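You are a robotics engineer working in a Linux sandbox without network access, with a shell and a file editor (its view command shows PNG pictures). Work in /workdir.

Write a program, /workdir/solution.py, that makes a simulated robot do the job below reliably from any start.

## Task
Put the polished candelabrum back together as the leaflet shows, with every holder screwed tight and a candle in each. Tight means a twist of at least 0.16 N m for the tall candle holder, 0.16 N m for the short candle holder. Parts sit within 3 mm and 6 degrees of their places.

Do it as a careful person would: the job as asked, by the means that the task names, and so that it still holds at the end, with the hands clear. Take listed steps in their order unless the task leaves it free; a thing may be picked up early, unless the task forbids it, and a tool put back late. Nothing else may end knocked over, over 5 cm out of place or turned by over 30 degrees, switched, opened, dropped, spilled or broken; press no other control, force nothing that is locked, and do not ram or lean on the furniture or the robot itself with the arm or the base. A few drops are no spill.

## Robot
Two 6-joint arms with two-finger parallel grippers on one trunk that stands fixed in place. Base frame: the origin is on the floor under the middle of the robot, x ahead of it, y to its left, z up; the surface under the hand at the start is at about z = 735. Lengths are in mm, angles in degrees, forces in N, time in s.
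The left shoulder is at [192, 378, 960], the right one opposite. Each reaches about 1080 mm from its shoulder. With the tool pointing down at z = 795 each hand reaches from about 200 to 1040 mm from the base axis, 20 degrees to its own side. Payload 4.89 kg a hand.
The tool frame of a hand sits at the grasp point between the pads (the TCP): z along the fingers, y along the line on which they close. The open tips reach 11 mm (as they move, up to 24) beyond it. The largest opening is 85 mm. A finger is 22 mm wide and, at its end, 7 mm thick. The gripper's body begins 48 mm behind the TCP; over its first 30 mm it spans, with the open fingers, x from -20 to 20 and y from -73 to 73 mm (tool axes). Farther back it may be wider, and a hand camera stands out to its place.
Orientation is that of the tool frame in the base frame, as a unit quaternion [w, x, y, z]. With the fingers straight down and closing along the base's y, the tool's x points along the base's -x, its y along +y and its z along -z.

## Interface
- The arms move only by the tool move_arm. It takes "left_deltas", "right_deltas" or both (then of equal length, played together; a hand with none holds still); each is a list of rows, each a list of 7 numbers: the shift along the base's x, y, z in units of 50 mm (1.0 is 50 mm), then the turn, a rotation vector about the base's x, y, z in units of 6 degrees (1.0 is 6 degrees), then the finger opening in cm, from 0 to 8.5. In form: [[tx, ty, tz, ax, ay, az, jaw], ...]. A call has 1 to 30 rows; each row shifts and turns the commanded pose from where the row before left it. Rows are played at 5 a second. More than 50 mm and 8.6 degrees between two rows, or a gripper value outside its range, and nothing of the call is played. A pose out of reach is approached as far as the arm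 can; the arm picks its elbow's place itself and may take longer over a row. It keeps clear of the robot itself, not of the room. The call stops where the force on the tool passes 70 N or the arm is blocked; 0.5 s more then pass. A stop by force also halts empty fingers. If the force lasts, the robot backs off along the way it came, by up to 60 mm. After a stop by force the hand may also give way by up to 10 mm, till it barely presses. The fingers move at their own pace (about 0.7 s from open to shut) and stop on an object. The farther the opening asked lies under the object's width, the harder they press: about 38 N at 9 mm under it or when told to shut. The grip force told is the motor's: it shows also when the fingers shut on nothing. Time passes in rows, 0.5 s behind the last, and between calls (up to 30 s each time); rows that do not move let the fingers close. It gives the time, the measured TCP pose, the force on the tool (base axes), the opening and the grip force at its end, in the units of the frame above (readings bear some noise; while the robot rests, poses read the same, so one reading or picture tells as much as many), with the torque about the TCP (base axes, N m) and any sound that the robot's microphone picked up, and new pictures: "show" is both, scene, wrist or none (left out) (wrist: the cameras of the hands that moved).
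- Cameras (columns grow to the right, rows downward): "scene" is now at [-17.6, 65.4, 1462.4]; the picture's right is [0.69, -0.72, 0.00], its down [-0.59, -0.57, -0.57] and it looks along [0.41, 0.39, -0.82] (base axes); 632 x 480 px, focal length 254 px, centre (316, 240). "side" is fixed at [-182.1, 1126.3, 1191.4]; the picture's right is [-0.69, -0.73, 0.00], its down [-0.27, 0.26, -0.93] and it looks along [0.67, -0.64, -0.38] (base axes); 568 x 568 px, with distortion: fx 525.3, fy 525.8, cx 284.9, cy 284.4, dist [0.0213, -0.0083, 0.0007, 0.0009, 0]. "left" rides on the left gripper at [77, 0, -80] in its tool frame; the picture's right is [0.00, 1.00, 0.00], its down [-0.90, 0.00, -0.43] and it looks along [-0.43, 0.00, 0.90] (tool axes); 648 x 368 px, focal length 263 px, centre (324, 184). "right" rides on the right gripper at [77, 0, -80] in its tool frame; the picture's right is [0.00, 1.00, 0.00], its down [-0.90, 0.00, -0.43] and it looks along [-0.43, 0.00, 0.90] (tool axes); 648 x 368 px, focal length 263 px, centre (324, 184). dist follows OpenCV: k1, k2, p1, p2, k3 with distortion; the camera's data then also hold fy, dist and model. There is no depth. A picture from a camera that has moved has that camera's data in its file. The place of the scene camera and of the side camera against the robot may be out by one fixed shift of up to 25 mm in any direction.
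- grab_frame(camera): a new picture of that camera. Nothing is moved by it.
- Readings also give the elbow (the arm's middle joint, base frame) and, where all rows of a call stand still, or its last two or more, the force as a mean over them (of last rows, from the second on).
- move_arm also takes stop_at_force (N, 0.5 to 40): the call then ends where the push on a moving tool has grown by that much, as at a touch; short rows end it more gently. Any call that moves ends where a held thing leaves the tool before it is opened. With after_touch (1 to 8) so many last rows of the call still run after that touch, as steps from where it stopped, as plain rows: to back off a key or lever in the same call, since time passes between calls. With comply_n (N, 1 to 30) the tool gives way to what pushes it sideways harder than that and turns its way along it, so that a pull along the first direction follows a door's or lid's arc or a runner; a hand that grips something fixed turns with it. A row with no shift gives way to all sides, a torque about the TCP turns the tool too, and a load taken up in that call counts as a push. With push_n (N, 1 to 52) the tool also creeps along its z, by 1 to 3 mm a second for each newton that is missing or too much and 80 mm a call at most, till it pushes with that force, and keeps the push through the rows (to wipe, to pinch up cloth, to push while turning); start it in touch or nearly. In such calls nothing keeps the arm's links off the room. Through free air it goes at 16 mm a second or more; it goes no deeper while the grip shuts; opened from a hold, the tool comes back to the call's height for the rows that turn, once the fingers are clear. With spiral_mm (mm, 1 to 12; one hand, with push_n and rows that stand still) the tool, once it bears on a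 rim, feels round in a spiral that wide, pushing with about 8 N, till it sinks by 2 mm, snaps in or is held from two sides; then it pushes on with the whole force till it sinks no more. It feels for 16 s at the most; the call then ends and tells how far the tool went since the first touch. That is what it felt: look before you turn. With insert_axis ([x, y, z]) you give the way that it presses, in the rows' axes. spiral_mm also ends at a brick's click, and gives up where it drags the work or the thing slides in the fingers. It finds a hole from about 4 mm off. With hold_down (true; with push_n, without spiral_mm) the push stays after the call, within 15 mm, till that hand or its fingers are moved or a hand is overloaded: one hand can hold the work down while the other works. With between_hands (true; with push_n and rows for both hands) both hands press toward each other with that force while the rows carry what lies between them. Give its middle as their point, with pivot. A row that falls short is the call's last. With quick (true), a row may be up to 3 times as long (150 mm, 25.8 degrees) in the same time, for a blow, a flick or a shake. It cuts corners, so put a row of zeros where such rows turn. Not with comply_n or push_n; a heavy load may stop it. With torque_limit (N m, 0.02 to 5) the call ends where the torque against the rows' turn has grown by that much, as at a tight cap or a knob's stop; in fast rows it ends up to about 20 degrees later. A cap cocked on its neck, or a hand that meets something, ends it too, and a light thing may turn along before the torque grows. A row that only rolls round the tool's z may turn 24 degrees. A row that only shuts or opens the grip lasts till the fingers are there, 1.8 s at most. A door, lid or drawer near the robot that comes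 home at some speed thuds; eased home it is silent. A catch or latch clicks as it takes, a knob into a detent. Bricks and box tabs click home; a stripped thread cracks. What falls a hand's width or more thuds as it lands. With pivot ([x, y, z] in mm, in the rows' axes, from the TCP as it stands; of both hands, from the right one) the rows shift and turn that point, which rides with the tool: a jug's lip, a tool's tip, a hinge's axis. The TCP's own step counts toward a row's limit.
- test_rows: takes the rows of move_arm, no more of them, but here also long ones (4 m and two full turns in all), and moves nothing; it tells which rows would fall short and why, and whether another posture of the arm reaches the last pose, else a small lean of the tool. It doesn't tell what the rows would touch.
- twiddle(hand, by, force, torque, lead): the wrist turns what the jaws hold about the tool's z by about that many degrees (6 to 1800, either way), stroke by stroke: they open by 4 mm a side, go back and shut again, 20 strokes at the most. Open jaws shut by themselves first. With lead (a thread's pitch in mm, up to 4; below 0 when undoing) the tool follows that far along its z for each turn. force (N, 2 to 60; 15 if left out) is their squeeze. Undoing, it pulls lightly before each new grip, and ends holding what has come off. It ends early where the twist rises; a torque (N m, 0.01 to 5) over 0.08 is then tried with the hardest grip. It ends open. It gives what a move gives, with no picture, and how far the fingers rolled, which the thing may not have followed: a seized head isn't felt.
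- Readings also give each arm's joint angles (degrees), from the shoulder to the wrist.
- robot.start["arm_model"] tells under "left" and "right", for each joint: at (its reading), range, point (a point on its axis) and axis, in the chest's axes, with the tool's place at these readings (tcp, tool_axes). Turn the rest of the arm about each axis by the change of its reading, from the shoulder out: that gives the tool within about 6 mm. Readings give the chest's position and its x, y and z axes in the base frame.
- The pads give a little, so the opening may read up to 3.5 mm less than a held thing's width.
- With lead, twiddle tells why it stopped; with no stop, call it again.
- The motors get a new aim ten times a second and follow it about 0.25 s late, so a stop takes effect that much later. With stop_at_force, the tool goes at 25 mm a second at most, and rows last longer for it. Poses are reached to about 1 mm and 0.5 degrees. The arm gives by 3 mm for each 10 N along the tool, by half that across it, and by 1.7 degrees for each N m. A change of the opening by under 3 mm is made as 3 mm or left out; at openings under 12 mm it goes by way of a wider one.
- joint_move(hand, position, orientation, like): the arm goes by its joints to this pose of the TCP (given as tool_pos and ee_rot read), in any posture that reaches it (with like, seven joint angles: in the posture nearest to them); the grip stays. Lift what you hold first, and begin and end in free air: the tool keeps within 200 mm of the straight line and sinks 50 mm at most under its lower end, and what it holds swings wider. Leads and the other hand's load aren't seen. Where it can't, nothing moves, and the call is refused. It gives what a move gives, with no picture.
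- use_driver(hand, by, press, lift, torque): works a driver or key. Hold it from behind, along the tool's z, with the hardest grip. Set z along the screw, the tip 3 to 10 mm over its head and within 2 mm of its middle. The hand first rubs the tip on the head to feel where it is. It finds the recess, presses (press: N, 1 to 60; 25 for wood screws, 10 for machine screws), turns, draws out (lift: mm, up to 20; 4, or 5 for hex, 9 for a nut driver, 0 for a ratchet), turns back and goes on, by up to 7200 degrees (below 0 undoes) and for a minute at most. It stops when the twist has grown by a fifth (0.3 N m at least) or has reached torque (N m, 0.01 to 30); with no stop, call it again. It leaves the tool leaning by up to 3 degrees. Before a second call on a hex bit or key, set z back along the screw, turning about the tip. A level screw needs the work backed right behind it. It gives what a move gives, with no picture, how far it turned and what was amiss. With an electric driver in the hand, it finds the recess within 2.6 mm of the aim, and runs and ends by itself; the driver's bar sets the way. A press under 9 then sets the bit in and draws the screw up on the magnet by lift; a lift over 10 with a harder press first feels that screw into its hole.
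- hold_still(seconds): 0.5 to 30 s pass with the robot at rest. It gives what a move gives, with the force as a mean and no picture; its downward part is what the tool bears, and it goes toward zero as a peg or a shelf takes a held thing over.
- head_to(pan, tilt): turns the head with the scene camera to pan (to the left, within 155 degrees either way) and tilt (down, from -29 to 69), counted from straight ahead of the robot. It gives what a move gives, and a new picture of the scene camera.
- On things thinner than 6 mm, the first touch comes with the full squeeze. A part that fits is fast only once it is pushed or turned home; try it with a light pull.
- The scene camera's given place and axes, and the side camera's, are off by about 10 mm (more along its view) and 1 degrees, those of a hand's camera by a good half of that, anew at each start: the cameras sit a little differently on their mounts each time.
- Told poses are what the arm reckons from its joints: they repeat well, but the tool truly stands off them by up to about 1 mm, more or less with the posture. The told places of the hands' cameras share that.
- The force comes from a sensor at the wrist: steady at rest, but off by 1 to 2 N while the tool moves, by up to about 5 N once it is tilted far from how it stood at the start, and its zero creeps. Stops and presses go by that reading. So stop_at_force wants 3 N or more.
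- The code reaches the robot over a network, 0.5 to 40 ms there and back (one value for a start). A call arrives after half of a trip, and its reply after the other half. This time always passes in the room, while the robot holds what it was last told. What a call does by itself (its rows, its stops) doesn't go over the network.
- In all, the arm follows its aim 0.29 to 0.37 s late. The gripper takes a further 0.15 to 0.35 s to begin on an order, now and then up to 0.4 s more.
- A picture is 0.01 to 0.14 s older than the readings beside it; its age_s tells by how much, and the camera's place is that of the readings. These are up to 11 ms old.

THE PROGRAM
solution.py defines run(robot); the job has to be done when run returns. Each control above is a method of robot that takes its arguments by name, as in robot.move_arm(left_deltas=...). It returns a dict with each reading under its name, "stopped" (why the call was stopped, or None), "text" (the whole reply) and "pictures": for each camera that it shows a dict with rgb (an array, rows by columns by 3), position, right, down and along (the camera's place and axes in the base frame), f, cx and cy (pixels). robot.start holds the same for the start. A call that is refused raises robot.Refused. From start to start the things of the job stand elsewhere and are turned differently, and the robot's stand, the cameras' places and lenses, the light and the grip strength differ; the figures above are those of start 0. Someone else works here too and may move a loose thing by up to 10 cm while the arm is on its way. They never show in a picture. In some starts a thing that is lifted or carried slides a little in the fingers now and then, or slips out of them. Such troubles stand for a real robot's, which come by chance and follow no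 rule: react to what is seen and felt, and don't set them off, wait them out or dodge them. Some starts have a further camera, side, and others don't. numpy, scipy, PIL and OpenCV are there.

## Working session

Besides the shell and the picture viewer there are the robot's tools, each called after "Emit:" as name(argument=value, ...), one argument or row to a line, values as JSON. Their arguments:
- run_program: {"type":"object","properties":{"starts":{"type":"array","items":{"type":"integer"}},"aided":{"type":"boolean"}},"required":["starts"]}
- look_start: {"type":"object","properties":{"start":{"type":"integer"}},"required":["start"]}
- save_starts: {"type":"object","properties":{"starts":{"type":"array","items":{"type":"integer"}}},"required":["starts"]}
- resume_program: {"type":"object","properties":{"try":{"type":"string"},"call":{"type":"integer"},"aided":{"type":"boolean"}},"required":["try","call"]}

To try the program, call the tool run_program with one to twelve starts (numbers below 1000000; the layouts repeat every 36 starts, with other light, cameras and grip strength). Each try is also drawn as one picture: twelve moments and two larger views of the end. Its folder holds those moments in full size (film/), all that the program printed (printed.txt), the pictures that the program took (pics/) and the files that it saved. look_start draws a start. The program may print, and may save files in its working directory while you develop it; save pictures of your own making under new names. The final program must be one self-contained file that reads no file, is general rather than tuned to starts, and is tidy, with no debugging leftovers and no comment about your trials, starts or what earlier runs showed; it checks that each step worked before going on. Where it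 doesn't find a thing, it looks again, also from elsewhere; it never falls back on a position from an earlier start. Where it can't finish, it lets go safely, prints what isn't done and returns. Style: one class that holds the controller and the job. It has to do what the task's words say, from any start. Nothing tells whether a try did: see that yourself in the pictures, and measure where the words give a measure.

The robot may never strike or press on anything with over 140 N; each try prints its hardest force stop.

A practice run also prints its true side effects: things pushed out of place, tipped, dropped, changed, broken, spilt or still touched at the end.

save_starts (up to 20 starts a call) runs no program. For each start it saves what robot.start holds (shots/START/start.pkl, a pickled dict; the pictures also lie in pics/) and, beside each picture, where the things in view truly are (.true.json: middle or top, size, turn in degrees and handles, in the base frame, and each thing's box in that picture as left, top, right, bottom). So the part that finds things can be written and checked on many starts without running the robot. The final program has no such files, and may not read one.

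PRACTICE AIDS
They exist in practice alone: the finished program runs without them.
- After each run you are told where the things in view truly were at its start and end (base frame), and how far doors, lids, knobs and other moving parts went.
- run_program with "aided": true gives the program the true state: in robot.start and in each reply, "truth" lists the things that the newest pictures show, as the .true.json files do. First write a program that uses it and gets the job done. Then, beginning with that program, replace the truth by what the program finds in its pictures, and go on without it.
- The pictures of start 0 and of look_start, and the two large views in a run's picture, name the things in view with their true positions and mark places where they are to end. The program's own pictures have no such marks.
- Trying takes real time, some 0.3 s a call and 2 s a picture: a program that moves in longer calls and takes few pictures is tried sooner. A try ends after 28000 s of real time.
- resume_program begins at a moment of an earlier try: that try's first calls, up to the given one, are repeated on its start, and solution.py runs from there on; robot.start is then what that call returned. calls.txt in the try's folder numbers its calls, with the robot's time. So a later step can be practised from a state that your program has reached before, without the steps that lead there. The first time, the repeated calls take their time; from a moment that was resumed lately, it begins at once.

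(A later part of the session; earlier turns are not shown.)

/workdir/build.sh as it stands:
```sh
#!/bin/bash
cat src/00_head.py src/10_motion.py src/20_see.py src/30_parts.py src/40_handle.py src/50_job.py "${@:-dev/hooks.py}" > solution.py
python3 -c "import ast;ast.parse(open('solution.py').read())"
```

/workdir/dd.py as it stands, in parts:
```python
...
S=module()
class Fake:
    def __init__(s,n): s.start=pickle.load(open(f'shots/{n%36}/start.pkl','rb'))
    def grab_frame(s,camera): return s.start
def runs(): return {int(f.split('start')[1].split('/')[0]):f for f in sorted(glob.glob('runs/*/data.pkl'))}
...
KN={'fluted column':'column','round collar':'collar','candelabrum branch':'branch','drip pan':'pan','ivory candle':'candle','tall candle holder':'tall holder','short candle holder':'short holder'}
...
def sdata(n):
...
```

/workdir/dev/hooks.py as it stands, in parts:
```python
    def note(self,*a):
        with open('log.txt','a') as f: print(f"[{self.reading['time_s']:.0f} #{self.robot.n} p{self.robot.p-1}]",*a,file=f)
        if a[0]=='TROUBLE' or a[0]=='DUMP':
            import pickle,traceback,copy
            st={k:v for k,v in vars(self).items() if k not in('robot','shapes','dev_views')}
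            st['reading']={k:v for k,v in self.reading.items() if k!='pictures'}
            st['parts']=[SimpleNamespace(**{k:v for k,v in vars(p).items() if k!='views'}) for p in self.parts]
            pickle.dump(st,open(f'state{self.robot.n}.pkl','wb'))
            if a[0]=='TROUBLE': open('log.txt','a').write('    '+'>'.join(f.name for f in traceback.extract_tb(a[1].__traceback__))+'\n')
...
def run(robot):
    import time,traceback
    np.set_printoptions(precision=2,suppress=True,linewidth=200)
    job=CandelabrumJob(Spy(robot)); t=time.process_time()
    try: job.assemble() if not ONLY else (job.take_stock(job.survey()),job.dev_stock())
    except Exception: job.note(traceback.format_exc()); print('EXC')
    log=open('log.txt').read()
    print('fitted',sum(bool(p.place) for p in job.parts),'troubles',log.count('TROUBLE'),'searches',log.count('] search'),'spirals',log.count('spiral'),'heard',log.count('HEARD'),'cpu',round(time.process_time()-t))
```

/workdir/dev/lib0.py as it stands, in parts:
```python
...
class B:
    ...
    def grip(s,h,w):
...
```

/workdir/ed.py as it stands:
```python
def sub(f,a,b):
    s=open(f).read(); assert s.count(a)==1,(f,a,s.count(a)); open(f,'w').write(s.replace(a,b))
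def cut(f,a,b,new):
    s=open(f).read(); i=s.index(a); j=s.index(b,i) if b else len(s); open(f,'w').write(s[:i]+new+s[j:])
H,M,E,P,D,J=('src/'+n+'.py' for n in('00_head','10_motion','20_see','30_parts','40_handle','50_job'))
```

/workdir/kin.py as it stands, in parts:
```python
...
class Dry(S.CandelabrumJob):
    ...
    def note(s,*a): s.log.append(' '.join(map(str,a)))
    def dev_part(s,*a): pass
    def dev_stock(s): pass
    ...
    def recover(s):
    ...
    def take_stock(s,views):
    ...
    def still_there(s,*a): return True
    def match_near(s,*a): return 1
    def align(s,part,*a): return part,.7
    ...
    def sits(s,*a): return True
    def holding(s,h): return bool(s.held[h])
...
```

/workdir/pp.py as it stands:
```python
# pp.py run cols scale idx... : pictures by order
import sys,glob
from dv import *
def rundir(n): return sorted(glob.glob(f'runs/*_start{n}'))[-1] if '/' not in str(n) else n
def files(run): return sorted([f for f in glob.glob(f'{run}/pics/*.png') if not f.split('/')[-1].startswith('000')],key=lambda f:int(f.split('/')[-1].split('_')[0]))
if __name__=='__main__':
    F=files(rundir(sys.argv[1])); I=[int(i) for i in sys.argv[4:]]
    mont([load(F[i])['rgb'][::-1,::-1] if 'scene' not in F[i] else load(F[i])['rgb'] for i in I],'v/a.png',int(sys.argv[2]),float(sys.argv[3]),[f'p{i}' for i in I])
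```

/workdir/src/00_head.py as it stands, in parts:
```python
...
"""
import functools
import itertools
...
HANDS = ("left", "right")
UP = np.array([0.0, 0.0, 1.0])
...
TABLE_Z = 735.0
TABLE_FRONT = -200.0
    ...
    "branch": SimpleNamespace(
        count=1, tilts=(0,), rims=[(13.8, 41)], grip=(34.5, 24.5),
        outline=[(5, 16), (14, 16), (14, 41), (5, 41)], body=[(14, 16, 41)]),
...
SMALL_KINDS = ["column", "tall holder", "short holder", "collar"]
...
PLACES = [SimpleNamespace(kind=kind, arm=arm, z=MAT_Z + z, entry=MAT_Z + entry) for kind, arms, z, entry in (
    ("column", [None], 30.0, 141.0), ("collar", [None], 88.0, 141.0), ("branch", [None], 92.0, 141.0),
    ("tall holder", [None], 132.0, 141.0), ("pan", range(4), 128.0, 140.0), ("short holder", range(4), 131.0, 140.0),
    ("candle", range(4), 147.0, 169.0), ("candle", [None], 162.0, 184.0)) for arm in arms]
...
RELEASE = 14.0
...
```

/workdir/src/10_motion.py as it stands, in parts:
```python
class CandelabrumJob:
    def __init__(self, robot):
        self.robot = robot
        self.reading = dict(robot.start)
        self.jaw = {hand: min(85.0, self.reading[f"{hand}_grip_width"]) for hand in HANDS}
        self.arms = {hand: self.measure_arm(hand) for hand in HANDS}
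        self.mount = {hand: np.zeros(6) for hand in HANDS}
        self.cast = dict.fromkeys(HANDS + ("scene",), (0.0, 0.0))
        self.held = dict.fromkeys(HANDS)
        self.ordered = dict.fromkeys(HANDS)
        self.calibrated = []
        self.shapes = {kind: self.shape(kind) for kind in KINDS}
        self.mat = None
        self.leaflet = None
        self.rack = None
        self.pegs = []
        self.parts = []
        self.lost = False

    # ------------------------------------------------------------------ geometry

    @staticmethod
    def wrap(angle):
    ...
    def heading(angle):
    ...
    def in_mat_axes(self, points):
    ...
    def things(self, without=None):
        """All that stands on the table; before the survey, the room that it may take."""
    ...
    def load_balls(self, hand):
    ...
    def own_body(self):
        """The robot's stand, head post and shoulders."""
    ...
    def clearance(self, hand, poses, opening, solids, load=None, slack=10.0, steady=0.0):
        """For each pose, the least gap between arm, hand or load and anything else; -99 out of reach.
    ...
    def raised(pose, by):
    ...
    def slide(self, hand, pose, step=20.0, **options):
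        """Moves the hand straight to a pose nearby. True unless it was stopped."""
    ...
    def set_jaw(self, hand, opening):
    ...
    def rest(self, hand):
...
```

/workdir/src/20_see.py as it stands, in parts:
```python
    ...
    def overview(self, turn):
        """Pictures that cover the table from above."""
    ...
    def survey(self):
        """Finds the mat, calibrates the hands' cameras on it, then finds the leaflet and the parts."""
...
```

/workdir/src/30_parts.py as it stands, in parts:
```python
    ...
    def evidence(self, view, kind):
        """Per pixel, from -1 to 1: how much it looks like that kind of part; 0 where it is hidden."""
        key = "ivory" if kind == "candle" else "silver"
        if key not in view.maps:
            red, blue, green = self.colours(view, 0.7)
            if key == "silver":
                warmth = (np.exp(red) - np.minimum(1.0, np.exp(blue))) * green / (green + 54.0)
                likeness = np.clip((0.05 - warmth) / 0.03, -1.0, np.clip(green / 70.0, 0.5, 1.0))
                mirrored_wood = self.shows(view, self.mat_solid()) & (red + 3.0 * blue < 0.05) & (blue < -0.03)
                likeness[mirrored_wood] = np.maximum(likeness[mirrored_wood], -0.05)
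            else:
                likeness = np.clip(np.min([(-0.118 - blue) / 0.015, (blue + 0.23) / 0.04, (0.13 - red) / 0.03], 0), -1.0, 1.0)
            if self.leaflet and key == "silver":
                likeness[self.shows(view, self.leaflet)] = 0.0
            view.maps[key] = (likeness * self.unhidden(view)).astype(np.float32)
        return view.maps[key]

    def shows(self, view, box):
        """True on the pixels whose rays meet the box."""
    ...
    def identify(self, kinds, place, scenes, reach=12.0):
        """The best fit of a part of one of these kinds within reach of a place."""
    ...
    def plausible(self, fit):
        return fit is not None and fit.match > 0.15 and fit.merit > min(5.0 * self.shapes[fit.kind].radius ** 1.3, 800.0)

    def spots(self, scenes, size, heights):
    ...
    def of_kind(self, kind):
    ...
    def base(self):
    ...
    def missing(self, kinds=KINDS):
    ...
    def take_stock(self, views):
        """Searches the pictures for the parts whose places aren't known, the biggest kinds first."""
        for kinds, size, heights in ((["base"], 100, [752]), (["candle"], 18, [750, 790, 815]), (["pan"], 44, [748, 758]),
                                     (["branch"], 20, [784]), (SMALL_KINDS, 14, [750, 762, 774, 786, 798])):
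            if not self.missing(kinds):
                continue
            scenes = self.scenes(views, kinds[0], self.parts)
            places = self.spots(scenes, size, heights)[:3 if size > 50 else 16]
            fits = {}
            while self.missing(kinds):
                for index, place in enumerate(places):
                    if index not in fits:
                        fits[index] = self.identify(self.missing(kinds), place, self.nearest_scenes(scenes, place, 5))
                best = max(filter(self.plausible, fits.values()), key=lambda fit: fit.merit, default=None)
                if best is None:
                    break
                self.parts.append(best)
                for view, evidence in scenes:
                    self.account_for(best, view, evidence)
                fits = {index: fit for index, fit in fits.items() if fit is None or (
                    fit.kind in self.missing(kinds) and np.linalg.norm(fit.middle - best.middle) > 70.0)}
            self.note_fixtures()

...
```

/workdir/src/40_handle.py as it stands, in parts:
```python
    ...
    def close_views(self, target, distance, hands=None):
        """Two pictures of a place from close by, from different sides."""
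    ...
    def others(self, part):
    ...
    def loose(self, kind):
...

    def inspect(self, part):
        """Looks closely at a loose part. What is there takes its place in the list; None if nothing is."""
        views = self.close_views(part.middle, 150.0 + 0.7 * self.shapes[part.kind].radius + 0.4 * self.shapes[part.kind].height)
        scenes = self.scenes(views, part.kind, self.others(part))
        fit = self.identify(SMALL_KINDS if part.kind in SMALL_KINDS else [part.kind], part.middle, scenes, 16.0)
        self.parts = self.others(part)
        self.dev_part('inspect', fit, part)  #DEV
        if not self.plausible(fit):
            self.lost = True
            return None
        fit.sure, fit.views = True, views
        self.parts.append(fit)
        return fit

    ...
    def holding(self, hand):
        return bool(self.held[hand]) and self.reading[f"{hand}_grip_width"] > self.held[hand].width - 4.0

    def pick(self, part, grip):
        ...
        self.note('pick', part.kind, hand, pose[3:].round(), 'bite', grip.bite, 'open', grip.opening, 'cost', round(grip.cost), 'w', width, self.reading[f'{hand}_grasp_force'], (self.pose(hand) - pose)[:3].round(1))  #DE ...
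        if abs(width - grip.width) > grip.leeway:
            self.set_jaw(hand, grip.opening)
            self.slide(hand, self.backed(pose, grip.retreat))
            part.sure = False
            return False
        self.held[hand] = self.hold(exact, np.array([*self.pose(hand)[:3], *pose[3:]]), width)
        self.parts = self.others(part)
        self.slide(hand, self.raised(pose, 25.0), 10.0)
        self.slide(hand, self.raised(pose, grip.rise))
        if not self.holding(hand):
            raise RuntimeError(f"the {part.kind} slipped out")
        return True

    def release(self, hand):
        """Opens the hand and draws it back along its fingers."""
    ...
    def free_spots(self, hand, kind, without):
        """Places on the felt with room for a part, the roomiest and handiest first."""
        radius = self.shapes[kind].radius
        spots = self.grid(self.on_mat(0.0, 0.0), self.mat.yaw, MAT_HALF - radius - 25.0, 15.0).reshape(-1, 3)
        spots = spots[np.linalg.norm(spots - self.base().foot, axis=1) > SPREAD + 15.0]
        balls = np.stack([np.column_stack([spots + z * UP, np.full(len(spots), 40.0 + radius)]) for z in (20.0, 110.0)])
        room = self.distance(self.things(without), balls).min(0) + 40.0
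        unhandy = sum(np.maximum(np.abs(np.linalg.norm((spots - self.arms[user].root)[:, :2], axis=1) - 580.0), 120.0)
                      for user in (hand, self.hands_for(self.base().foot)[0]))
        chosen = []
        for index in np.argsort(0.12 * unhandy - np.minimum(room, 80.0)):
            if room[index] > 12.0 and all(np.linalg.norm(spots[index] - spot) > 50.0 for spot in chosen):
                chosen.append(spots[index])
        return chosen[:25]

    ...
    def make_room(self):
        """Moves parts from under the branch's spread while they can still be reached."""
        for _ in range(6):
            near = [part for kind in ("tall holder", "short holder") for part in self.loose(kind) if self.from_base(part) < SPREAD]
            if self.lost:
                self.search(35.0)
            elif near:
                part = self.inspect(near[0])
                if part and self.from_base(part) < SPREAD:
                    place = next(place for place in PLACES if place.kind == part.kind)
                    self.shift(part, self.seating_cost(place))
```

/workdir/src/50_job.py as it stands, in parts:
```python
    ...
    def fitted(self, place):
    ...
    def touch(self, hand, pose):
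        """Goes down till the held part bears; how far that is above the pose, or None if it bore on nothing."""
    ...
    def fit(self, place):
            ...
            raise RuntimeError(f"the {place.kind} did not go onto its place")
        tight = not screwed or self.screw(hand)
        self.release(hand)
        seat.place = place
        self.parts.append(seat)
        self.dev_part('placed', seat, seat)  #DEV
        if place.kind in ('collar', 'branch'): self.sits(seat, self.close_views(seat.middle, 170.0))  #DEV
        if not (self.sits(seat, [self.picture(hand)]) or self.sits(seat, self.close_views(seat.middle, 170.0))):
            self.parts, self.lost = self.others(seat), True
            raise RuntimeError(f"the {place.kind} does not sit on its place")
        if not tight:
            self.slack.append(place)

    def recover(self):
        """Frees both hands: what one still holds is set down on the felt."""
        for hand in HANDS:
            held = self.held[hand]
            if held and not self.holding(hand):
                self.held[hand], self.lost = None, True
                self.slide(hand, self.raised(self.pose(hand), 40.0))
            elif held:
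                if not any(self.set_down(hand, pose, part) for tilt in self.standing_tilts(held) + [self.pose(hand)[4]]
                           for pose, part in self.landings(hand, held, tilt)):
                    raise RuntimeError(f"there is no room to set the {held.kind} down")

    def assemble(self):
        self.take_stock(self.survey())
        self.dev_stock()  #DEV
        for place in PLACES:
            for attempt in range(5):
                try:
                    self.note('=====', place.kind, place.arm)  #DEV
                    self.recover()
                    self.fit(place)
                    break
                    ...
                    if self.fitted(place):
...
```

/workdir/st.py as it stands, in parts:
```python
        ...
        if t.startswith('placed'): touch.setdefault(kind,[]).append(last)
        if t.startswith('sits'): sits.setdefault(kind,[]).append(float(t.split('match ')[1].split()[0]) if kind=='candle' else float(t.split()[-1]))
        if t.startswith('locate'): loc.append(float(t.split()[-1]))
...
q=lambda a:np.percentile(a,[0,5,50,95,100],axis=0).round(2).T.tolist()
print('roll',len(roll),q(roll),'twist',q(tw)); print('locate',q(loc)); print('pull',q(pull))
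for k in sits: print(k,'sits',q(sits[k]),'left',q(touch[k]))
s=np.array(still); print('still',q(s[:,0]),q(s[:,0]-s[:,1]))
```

```bash
cd /workdir; tail -c 120 src/00_head.py | cat -A | tail -3; grep -n "self.slack\|def let_go\|def screw" src/*.py; for n in 31 6 12 8; do echo "--- $n"; grep -B4 -m2 -E "TROUBLE" runs/027_start$n/log.txt | cut -c1-230; grep -E "STOPPED|HEARD" runs/027_start$n/log.txt | cut -c1-200; done
```

```text
HOVER = 25.0$
SEATED = 3.5$
SPREAD = 175.0$
src/50_job.py:131:    def screw(self, hand):
src/50_job.py:182:            self.slack.append(place)
--- 31
[68 #40 p18] mount [-2.54 -0.08 -5.6  -0.13  0.1   0.56] pairs 15 n 499 res 0.18
[79 #44 p20] stock missing [] base [-25  -3 814] t0 7542 | candle [ 100 -342  793] t0 1010 | candle [ 100 -162  793] t0 835 | candle [ 100 -282  793] t0 763 | candle [ 100 -102  793] t0 627 | candle [ 100 -222  793] t0 605 | pan [
[79 #44 p20] ===== column None
[118 #49 p22] inspect column [-251. -403.  754.] t 81 y 132 d [-28.7 -25.5   0. ] g 1503 1503 m 0.91 no truth
[118 #49 p22] TROUBLE there is no way to take the column
    assemble>fit>choose
[118 #49 p22] ===== column None
[129 #53 p24] inspect column [-280. -380.  754.] t 81 y -78 d [-28.7  22.1   0. ] g 1574 1574 m 1.0 no truth
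[129 #53 p24] TROUBLE there is no way to take the column
--- 6
[1233 #385 p109]   still short holder 0.32 0.31
[1233 #385 p109] exact short holder [-155.  180.  758.] t 90 y 140 d [0. 0. 0.] g 628 628 m 0.74 err [-0.3  0.5  0.5] t91
[1238 #388 p109] pick short holder left [275.  30.] bite 8.5 open 48.5 cost 35 w 30.0 21.7 [ 0.4 -0.2  0.2]
STOPPED #390 stopped in row 1 (left hand): the held thing left the tool; the commanded pose is now the measured one
[1240 #390 p109] TROUBLE the short holder slipped out
--
[1562 #531 p172] inspect collar [-239. -356.  752.] t 90 y 38 d [-28.7   8.2  -1.8] g 115 63 m 0.24 no truth
[1562 #531 p172] search 35.0 ['short holder']
[1597 #547 p179] stock missing [] base [-21  -1 814] t0 8225 | candle [ 101 -161  793] t0 1029 | candle [ 101 -281  793] t0 991 | candle [ 101 -341  793] t0 864 | candle [ 101 -221  793] t0 794 | candle [ 101 -101  793] t0 782 | s
[1608 #551 p181] inspect tall holder [-236. -358.  749.] t 82 y -108 d [-28.7   4.9  -5.4] g 84 84 m 0.09 no truth
[1608 #551 p181] TROUBLE no short holder could be found and stood up
STOPPED #390 stopped in row 1 (left hand): the held thing left the tool; the commanded pose is now the measured one
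HEARD #391 ['heard: thud, thud']
--- 12
[332 #130 p45] locate left [0.2 0.5 0. ] 0.0 0.8
[338 #133 p46]   still branch 0.55 0.52
[338 #133 p46] exact branch [ 27. 254. 767.] t 0 y 89 d [0.8 0.2 0. ] g 0 0 m 0.0 err [1.3 0.6 0.8] t0 yaw 0.3
[344 #136 p46] pick branch left [359.  30.] bite 6.0 open 52.5 cost 54 w 37.1 22.6 [ 0.1 -0.2  0.9]
[348 #138 p46] TROUBLE the branch slipped out
--
[479 #190 p68] inspect None branch [161. 329. 767.]
[479 #190 p68] search 35.0 ['branch']
HEARD #200 ['heard: thud']
STOPPED #200 stopped in row 7 (left hand): the held thing left the tool; the commanded pose is now the measured one
[502 #200 p72] TROUBLE the left hand was stopped on its way
HEARD #200 ['heard: thud']
STOPPED #200 stopped in row 7 (left hand): the held thing left the tool; the commanded pose is now the measured one
--- 8
[559 #258 p98] search 35.0 ['tall holder']
[586 #273 p105]   near column [-269. -395.  754.] 0.0
[586 #273 p105] stock missing [] base [-24  -1 814] t0 7761 | candle [ 101 -221  793] t0 1017 | candle [ 101 -341  793] t0 983 | candle [ 101 -281  793] t0 969 | candle [ 101 -101  793] t0 864 | candle [ 101 -161  793] t0 754 | pa
[602 #278 p107] inspect None tall holder [-221. -293.  761.]
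[602 #278 p107] TROUBLE no tall holder could be found and stood up
--
[872 #405 p164] search 35.0 ['tall holder']
[897 #420 p171]   near column [-269. -395.  754.] 0.0
[897 #420 p171] stock missing [] base [-24  -1 814] t0 7761 | candle [ 101 -221  793] t0 1017 | candle [ 101 -341  793] t0 983 | candle [ 101 -281  793] t0 969 | candle [ 101 -101  793] t0 864 | candle [ 101 -161  793] t0 754 | pa
[913 #425 p173] inspect None tall holder [-221. -293.  761.]
[913 #425 p173] TROUBLE no tall holder could be found and stood up
```

```bash
cd /workdir; grep -m1 stock runs/027_start31/log.txt | cut -c230-; grep -m1 stock runs/027_start8/log.txt | cut -c230-; echo; sed -n '/pick branch/,$p' runs/027_start12/log.txt | grep -v "stock" | head -24 | cut -c1-200; for n in 4 10 11 2; do echo "--- $n"; grep -B2 -E "TROUBLE|STOPPED|HEARD|None [a-z]* .*\[" runs/027_start$n/log.txt | grep -v "assemble>" | cut -c1-190 | head -20; done; python3 pp.py 31 2 1 21 22; cp v/a.png v/b.png;  python3 pp.py 8 2 1 106 107; python3 -c "
import cv2,numpy as np
cv2.imwrite('v/a.png',np.vstack([cv2.imread('v/b.png'),cv2.imread('v/a.png')]))"
```

```text
[-116 -186  758] t0 2036 | pan [-116 -272  758] t0 2021 | pan [ -30 -272  758] t0 1999 | pan [ -30 -186  758] t0 1979 | branch [130 264 767] t0 2163 | short  [-115  264  762] t0 1030 | collar [  39 -282  753] t0 699 | column [-223 -377  754] t81 679 | short  [-74 318 758] t87 596 | short  [-143  197  758] t87 542 | tall h [ 147 -298  757] t83 371 | short  [  40 -135  762] t0 219
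[-114 -272  758] t0 2140 | pan [-114 -187  758] t0 2062 | pan [ -29 -186  758] t0 2053 | pan [ -29 -271  758] t0 2012 | branch [ 47 246 767] t0 1819 | short  [-144  260  758] t86 584 | column [-141   12  772] t0 557 | short  [-157  375  758] t89 555 | collar [ 90 -21 753] t0 534 | short  [  38 -169  758] t87 476 | tall h [-144  123  757] t85 451 | short  [ 201 -103  750] t87 334

[344 #136 p46] pick branch left [359.  30.] bite 6.0 open 52.5 cost 54 w 37.1 22.6 [ 0.1 -0.2  0.9]
[348 #138 p46] TROUBLE the branch slipped out
    assemble>fit>pick
[348 #138 p46] ===== branch None
[349 #139 p46] search 35.0 ['branch']
[386 #155 p53]   near short holder [-113.  339.  762.] 0.17
[386 #155 p53] search 35.0 ['branch']
[428 #171 p60]   near short holder [-113.  339.  762.] 0.19
[428 #171 p60] search -35.0 ['branch']
[467 #187 p67]   near candle [ 102. -281.  793.] 0.19
[479 #190 p68] inspect None branch [161. 329. 767.]
[479 #190 p68] search 35.0 ['branch']
HEARD #200 ['heard: thud']
STOPPED #200 stopped in row 7 (left hand): the held thing left the tool; the commanded pose is now the measured one
[502 #200 p72] TROUBLE the left hand was stopped on its way
    assemble>fit>choose>look_for>search>overview>look>look_from><genexpr>>travel
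[502 #200 p72] ===== branch None
[502 #200 p72] search 35.0 ['branch']
[535 #216 p79] search 35.0 ['branch']
[575 #232 p86] search -35.0 ['branch']
[615 #248 p93]   near candle [ 102. -281.  793.] 0.19
[615 #248 p93] search 90.0 ['branch']
[657 #264 p100]   near short holder [-113.  339.  762.] 0.27
[657 #264 p100] search -90.0 ['branch']
--- 4
[792 #277 p88] exact pan [-116. -272.  758.] t 0 y 45 d [ 0.1 -0.2  0. ] g 0 0 m 0.0 err [-0.5  1.6  0. ] t0
[798 #280 p88] pick pan right [0. 0.] bite 12.0 open 67.7 cost 0 w 48.0 32.9 [ 0.5  0.2 -0.3]
HEARD #283 ['heard: thud']
STOPPED #283 stopped in row 8 (right hand): the held thing left the tool; the commanded pose is now the measured one
[803 #283 p88] TROUBLE the right hand was stopped on its way
--
[1174 #397 p118] exact short holder [-118.  144.  758.] t 87 y -88 d [0. 0. 0.] g 659 654 m 0.74 err [-0.5  0.9 -0.1] t87
[1178 #400 p118] pick short holder left [407.   0.] bite 12.0 open 48.5 cost 3 w 29.7 30.5 [-0.2  0.3 -0.2]
STOPPED #402 stopped in row 5 (left hand): the held thing left the tool; the commanded pose is now the measured one
[1182 #402 p118] TROUBLE the short holder slipped out
--
[1748 #558 p154] exact short holder [261.  58. 750.] t 87 y 61 d [0. 0. 0.] g 380 376 m 0.56 no truth
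[1753 #561 p154] pick short holder right [16. 38.] bite 8.5 open 39.5 cost 107 w 30.8 30.4 [-1.1 -0.2  0.2]
STOPPED #562 stopped in row 5 (right hand): the held thing left the tool; the commanded pose is now the measured one
[1756 #563 p154] TROUBLE the short holder slipped out
--- 10
[406 #170 p52] exact branch [104. 219. 767.] t 0 y 120 d [ 0.7 -0.6  0. ] g 0 0 m 0.0 err [ 0.9 -0.8  0.8] t0 yaw -0.3
[412 #173 p52] pick branch left [300.  30.] bite 6.0 open 52.5 cost 52 w 37.1 42.3 [-0.4  0.1  1.2]
[416 #175 p52] TROUBLE the branch slipped out
--
[417 #176 p52] search 35.0 ['branch']
[452 #192 p59] stock missing [] base [-26  -1 814] t0 8046 | candle [  99 -101  793] t0 1062 | candle [  99 -280  793] t0 891 | candle [  99 -221  793] t0 798 | candle [  99 -341  793] t0 52
[464 #195 p60] inspect None branch [166. 338. 767.]
--
[530 #226 p74]   near candle [  99. -280.  793.] 0.2
[530 #226 p74] stock missing [] base [-26  -1 814] t0 8046 | candle [  99 -101  793] t0 1062 | candle [  99 -280  793] t0 891 | candle [  99 -221  793] t0 798 | candle [  99 -341  793] t0 52
[542 #229 p75] inspect None branch [179. 300. 767.]
--
[608 #260 p89]   near candle [  99. -280.  793.] 0.21
[608 #260 p89] stock missing [] base [-26  -1 814] t0 8046 | candle [  99 -101  793] t0 1062 | candle [  99 -280  793] t0 891 | candle [  99 -221  793] t0 798 | candle [  99 -341  793] t0 52
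[620 #263 p90] inspect None branch [180. 298. 767.]
--
[687 #294 p104] search 90.0 ['branch']
[726 #310 p111] stock missing [] base [-26  -1 814] t0 8046 | candle [  99 -101  793] t0 1062 | candle [  99 -280  793] t0 891 | candle [  99 -221  793] t0 798 | candle [  99 -341  793] t0 5
STOPPED #311 stopped in row 10 (left hand): the held thing left the tool; the commanded pose is now the measured one
[733 #311 p111] TROUBLE the left hand was stopped on its way
--- 11
[1199 #390 p112] hover right [0. 0.] foot [-0.1  0.  42.1] snap [ 3.5 -0.8  0. ] 0.13 no truth
[1201 #391 p112]   touch True left [18.4 -0.2 -0. ] [-1.1, -0.5, 0.5] 29.6
[1202 #392 p112] TROUBLE the short holder did not go onto its place
--- 2
```

View /workdir/v/a.png

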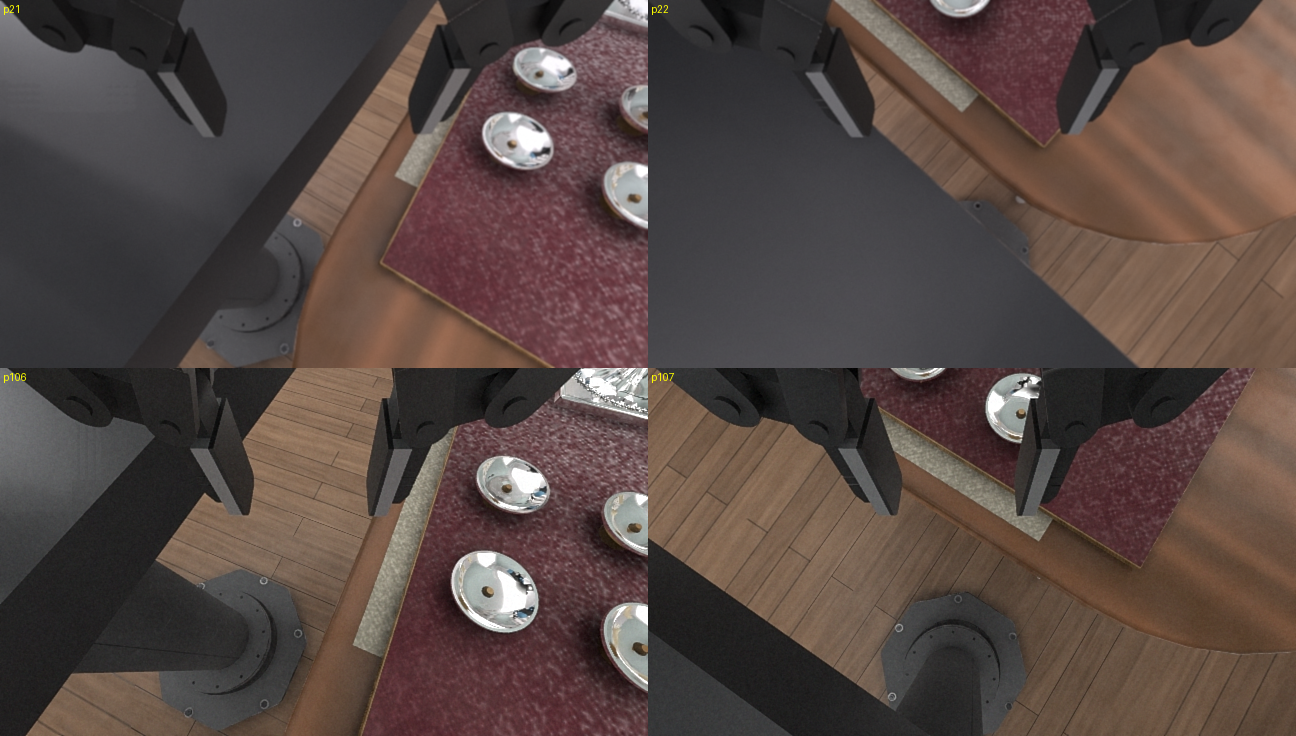

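```bash
cd /workdir; grep -n "self.lost = False" src/*.py | cut -c1-80; head -20 src/10_motion.py | grep -n "import\|class" ; python3 - <<'E'
from ed import *
sub(M,"        self.lost = False\n","        self.lost = False\n        self.barren = []\n        self.searches = 0\n        self.slack = []\n")
cut(J,"    def assemble(self):",None,'''    def let_go(self):
        """Frees the hands whatever it takes, and draws them back as far as there is a way."""
        with contextlib.suppress(*self.troubles):
            self.recover()
        for hand in HANDS:
            with contextlib.suppress(*self.troubles):
                if self.held[hand]:
                    pose = self.pose(hand)
                    self.slide(hand, self.raised(pose, TABLE_Z - pose[2]), stop_at_force=3.0)
                    self.release(hand)
                if self.mat:
                    self.rest(hand)

    # ------------------------------------------------------------------ the job

    def persist(self, place):
        """Tries a place till its part sits there; raises the last trouble if it never does."""
        for attempts_left in reversed(range(ATTEMPTS)):
            try:
                self.note('=====', place.kind, place.arm)  #DEV
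                self.recover()
                self.fit(place)
            except self.troubles as trouble:
                self.note('TROUBLE', trouble)  #DEV
                if not attempts_left:
                    raise
            if self.fitted(place):
                return

    def candles_stand(self):
        """A last look at the whole. A candle that isn't in its holder any more is struck from the list."""
        views = self.close_views(self.base().foot + 190.0 * UP, 260.0)
        fallen = [part for part in self.of_kind("candle") if part.place
                  and not (self.sits(part, views) or self.sits(part, self.close_views(part.middle, 170.0)))]
        for part in fallen:
            self.lose(part)
        return not fallen

    def assemble(self):
        self.take_stock(self.survey())
        self.dev_stock()  #DEV
        for _ in range(2):
            if self.missing():
                self.search()
        self.look_for("base")
        for _ in range(3):
            for place in PLACES:
                if not self.fitted(place):
                    self.persist(place)
                if self.slack:
                    raise RuntimeError(f"a {place.kind} does not get tight")
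            if self.candles_stand():
                return

    def run(self):
        try:
            self.assemble()
        except self.troubles as trouble:
            print(f"Stopped: {trouble}.")
        self.let_go()
        undone = [place.kind for place in PLACES if not self.fitted(place) or place in self.slack]
        print("Not done: " + ", ".join(undone) + "." if undone else "The candelabrum is put together.")
''')
sub(H,"import functools","import contextlib\nimport functools")
sub(M,"        self.reading = dict(robot.start)\n","        self.troubles = (RuntimeError, robot.Refused)\n        self.reading = dict(robot.start)\n")
sub(H,"SPREAD = 175.0","SPREAD = 175.0\nATTEMPTS = 6")
sub('dev/hooks.py',"try: job.assemble() if","try: job.run() if")
sub('dev/hooks.py',"('robot','shapes','dev_views')","('robot','shapes','dev_views','troubles')")
sub('dd.py',"class Fake:\n","class Fake:\n    Refused=KeyboardInterrupt\n")
sub('st.py',"if t.startswith('sits'): sits.setdefault(kind,[]).append(float(t.split('match ')[1].split()[0]) if kind=='candle' else float(t.split()[-1]))","if t.startswith('sits'): sits.setdefault(kind+t.split()[0][4:],[]).append(float(t.split()[-1]))")
sub('st.py',"q(touch[k])","q(touch.get(k,[0]))")

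# holding, slips
sub(D,'self.reading[f"{hand}_grip_width"] > self.held[hand].width - 4.0','self.reading[f"{hand}_grip_width"] > self.jaw[hand] + 2.5')
sub(J,'''                self.held[hand], self.lost = None, True
                self.slide(''','''                self.held[hand], self.lost, self.barren = None, True, []
                self.set_jaw(hand, held.width + RELEASE)
                self.slide(''')
sub(J,'''            self.parts, self.lost = self.others(seat), True
''','''            self.lose(seat)
''')
sub(H,"grip=(34.5, 24.5)","grip=(28.0, 43.0)")
sub(D,'''        self.slide(hand, self.raised(pose, 25.0), 10.0)
        self.slide(hand, self.raised(pose, grip.rise))
        if not self.holding(hand):
            raise RuntimeError(f"the {part.kind} slipped out")
        return True
''','''        for station, step in zip(self.way_up(hand, pose, grip.rise), (10.0, 20.0, 20.0)):
            if not (self.slide(hand, station, step) and self.holding(hand)):
                raise RuntimeError(f"the {part.kind} slipped out or got caught")
        return True

    def way_up(self, hand, pose, rise):
        """The stations of a lift. A part from near the table's front is first brought inward, low over the felt."""
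        low, short = self.raised(pose, 14.0), -60.0 - self.in_mat_axes(pose[:3])[0]
        for inward in short * np.array([1.0, 0.7, 0.4]) if short > 20.0 else ():
            inside = low + [*inward * self.heading(self.mat.yaw), 0.0, 0.0]
            high = self.raised(inside, rise - 14.0)
            way = np.vstack([np.linspace(low, inside, 10), np.linspace(inside, high, 5)])
            if self.clearance(hand, way, self.held[hand].width, self.things(), self.load_balls(hand)).min() > 4.0:
                return low, inside, high
        return self.raised(pose, 25.0), self.raised(pose, rise)
''')
sub(D,"for index in np.argsort(0.12 * unhandy - np.minimum(room, 80.0)):","near_front = np.maximum(-20.0 - self.in_mat_axes(spots)[:, 0], 0.0)\n        for index in np.argsort(0.12 * unhandy + 0.4 * near_front - np.minimum(room, 80.0)):")

# searching
cut(D,"    def inspect(self, part):","    def match_near(",'''    def lose(self, part):
        self.parts, self.lost = self.others(part), True

    def inspect(self, part):
        """Looks closely at a loose part. What is there takes its place in the list; None if nothing is."""
        views = self.close_views(part.middle, 150.0 + 0.7 * self.shapes[part.kind].radius + 0.4 * self.shapes[part.kind].height)
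        scenes = self.scenes(views, part.kind, self.others(part))
        fit = self.identify(SMALL_KINDS if part.kind in SMALL_KINDS else [part.kind], part.middle, scenes, 16.0)
        self.dev_part('inspect', fit, part)  #DEV
        if not self.plausible(fit):
            self.lose(part)
            self.barren.append(part)
            return None
        fit.sure, fit.views = True, views
        self.parts = self.others(part) + [fit]
        return fit

    def search(self):
        """Looks over the table again, each time from another side; forgets the parts that have gone, finds the missing."""
        self.searches += 1
        self.note('search', self.searches, self.missing())  #DEV
        views = self.overview((35.0, -35.0, 90.0, -90.0, 15.0, 60.0, -60.0)[(self.searches - 1) % 7])
        self.parts = [part for part in self.parts
                      if part.place or part.kind == "base" or self.match_near(part, views, 9.0) > -0.1]
        self.take_stock(views)
        self.lost = False
        self.dev_stock()  #DEV

    def look_for(self, kind):
        """Searches till nothing is lost and a loose part of this kind is known. It may have been taken for another."""
        for _ in range(4):
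            if self.lost:
                self.search()
            doubtful = [part for some in SMALL_KINDS for part in self.loose(some) if kind in SMALL_KINDS and not part.sure]
            for part in sorted(doubtful, key=lambda part: part.merit):
                if not self.loose(kind):
                    self.inspect(part)
            if self.loose(kind):
                return
            self.lost = True
        raise RuntimeError(f"no {kind} is to be found")

''')
sub(D,"                self.search(35.0)","                self.search()")
sub(P,'''        return fit is not None and fit.match > 0.15 and fit.merit > min(5.0 * self.shapes[fit.kind].radius ** 1.3, 800.0)
''','''        return (fit is not None and fit.match > 0.15 and fit.merit > min(5.0 * self.shapes[fit.kind].radius ** 1.3, 800.0)
                and self.in_mat_axes(fit.middle)[0] > TABLE_FRONT)

    def ruled_out(self, fit):
        """Whether a close look has already shown that there is no such part in this place."""
        return any(np.linalg.norm(fit.middle - part.middle) < 12.0 for part in self.barren[-3:])
''')
sub(P,'''                best = max(filter(self.plausible, fits.values()), key=lambda fit: fit.merit, default=None)
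''','''                best = max((fit for fit in fits.values() if self.plausible(fit) and not self.ruled_out(fit)),
                           key=lambda fit: fit.merit, default=None)
''')
sub(P,'''            if self.leaflet and key == "silver":
                likeness[self.shows(view, self.leaflet)] = 0.0
''','''            for screen in filter(None, (self.leaflet, self.own_body()[0]) if key == "silver" else ()):
                likeness[self.shows(view, screen)] = 0.0
''')
E
./build.sh; export OMP_NUM_THREADS=1; cat > t33.py <<'E'
"""re-run take_stock on saved surveys and list errors against the truth"""
from dd import *
for n in map(int,sys.argv[1:]):
    J,V=sdata(n); J.leaflet=V.get('leaflet'); J.take_stock(V['wide']); out=[]
    for t in V['truth']:
        k=KN.get(t['name'])
        if not k: continue
        p=min(J.parts,key=lambda p:np.linalg.norm(p.middle-t['centre'])); d=np.linalg.norm(p.middle-t['centre'])
        if d>6 or p.kind!=k: out.append(f"{k}@{J.in_mat_axes(np.array(t['centre']))[:2].round()} t{t['tilt']} -> {p.kind} {d:.0f}")
    extra=[f"{p.kind}@{J.in_mat_axes(p.middle)[:2].round()} {p.merit:.0f}" for p in J.parts if p.kind!='base' and min(np.linalg.norm(p.middle-t['centre']) for t in V['truth'])>15]
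    print(n,'missing',J.missing(),'wrong',out,'extra',extra,flush=True)
E
(python3 t33.py 31 8 6 12 14 0 17 > v/t1.txt 2>&1 &); timeout 400 python3 kin.py 6 | cut -c1-400; cat v/t1.txt; python3 st.py 027
```

```text
src/10_motion.py:20:        self.lost = False
src/40_handle.py:40:        self.lost = False
3:class CandelabrumJob:
6 fitted 17 cal ['left', 'right'] picks 24 maxcost 55 looks 107 none 0 noroute 5 t 769 cpu 118 []
31 missing ['short holder'] wrong [] extra []
8 missing [] wrong ['tall holder@[ 195. -104.] t82 -> short holder 7', 'short holder@[-138.  125.] t87 -> tall holder 6'] extra ['short holder@[  38. -169.] 476']
6 missing [] wrong [] extra ['short holder@[  41. -203.] 482']
12 missing [] wrong ['short holder@[-105.  400.] t46 -> short holder 18'] extra ['short holder@[  40. -150.] 394', 'short holder@[-110.  383.] 387']
14 missing [] wrong [] extra ['short holder@[260.  69.] 418']
0 missing [] wrong [] extra ['short holder@[  50. -183.] 554']
17 missing [] wrong [] extra ['short holder@[ 249. -273.] 328']
roll 45 [1339.0, 1349.2, 1361.0, 1384.8, 1451.0] twist [0.17, 0.2, 0.25, 0.4, 0.44]
locate [0.4, 0.49, 0.6, 0.81, 0.83]
pull [[3.3, 3.5, 4.6, 7.56, 8.1], [-0.4, 1.18, 3.4, 3.8, 7.8], [-0.3, -0.18, 0.0, 0.1, 4.4]]
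column sits [0.33, 0.34, 0.39, 0.61, 0.74] left [-0.5, -0.4, -0.1, 0.25, 0.4]
collar2 sits [0.32, 0.34, 0.4, 0.47, 0.48] left [0.0, 0.0, 0.0, 0.0, 0.0]
collar sits [0.0, 0.0, 0.46, 0.53, 0.55] left [-0.6, -0.5, -0.2, 0.0, 0.0]
branch2 sits [0.26, 0.26, 0.38, 0.42, 0.43] left [0.0, 0.0, 0.0, 0.0, 0.0]
branch sits [0.0, 0.0, 0.31, 0.45, 0.48] left [-5.1, -3.12, -0.55, 1.65, 1.7]
tall sits [0.48, 0.48, 0.55, 0.65, 0.66] left [3.3, 3.5, 4.6, 7.36, 7.4]
pan sits [0.5, 0.62, 0.68, 0.83, 0.87] left [-5.6, -0.85, -0.2, 0.1, 0.3]
short sits [0.37, 0.39, 0.51, 0.64, 0.7] left [3.5, 3.5, 4.7, 7.63, 8.1]
candle sits [0.37, 0.43, 0.63, 0.72, 0.83] left [-0.6, -0.5, -0.1, 0.0, 0.1]
still [-0.78, 0.32, 0.73, 0.88, 0.92] [-0.88, 0.0, 0.0, 0.04, 0.09]
```

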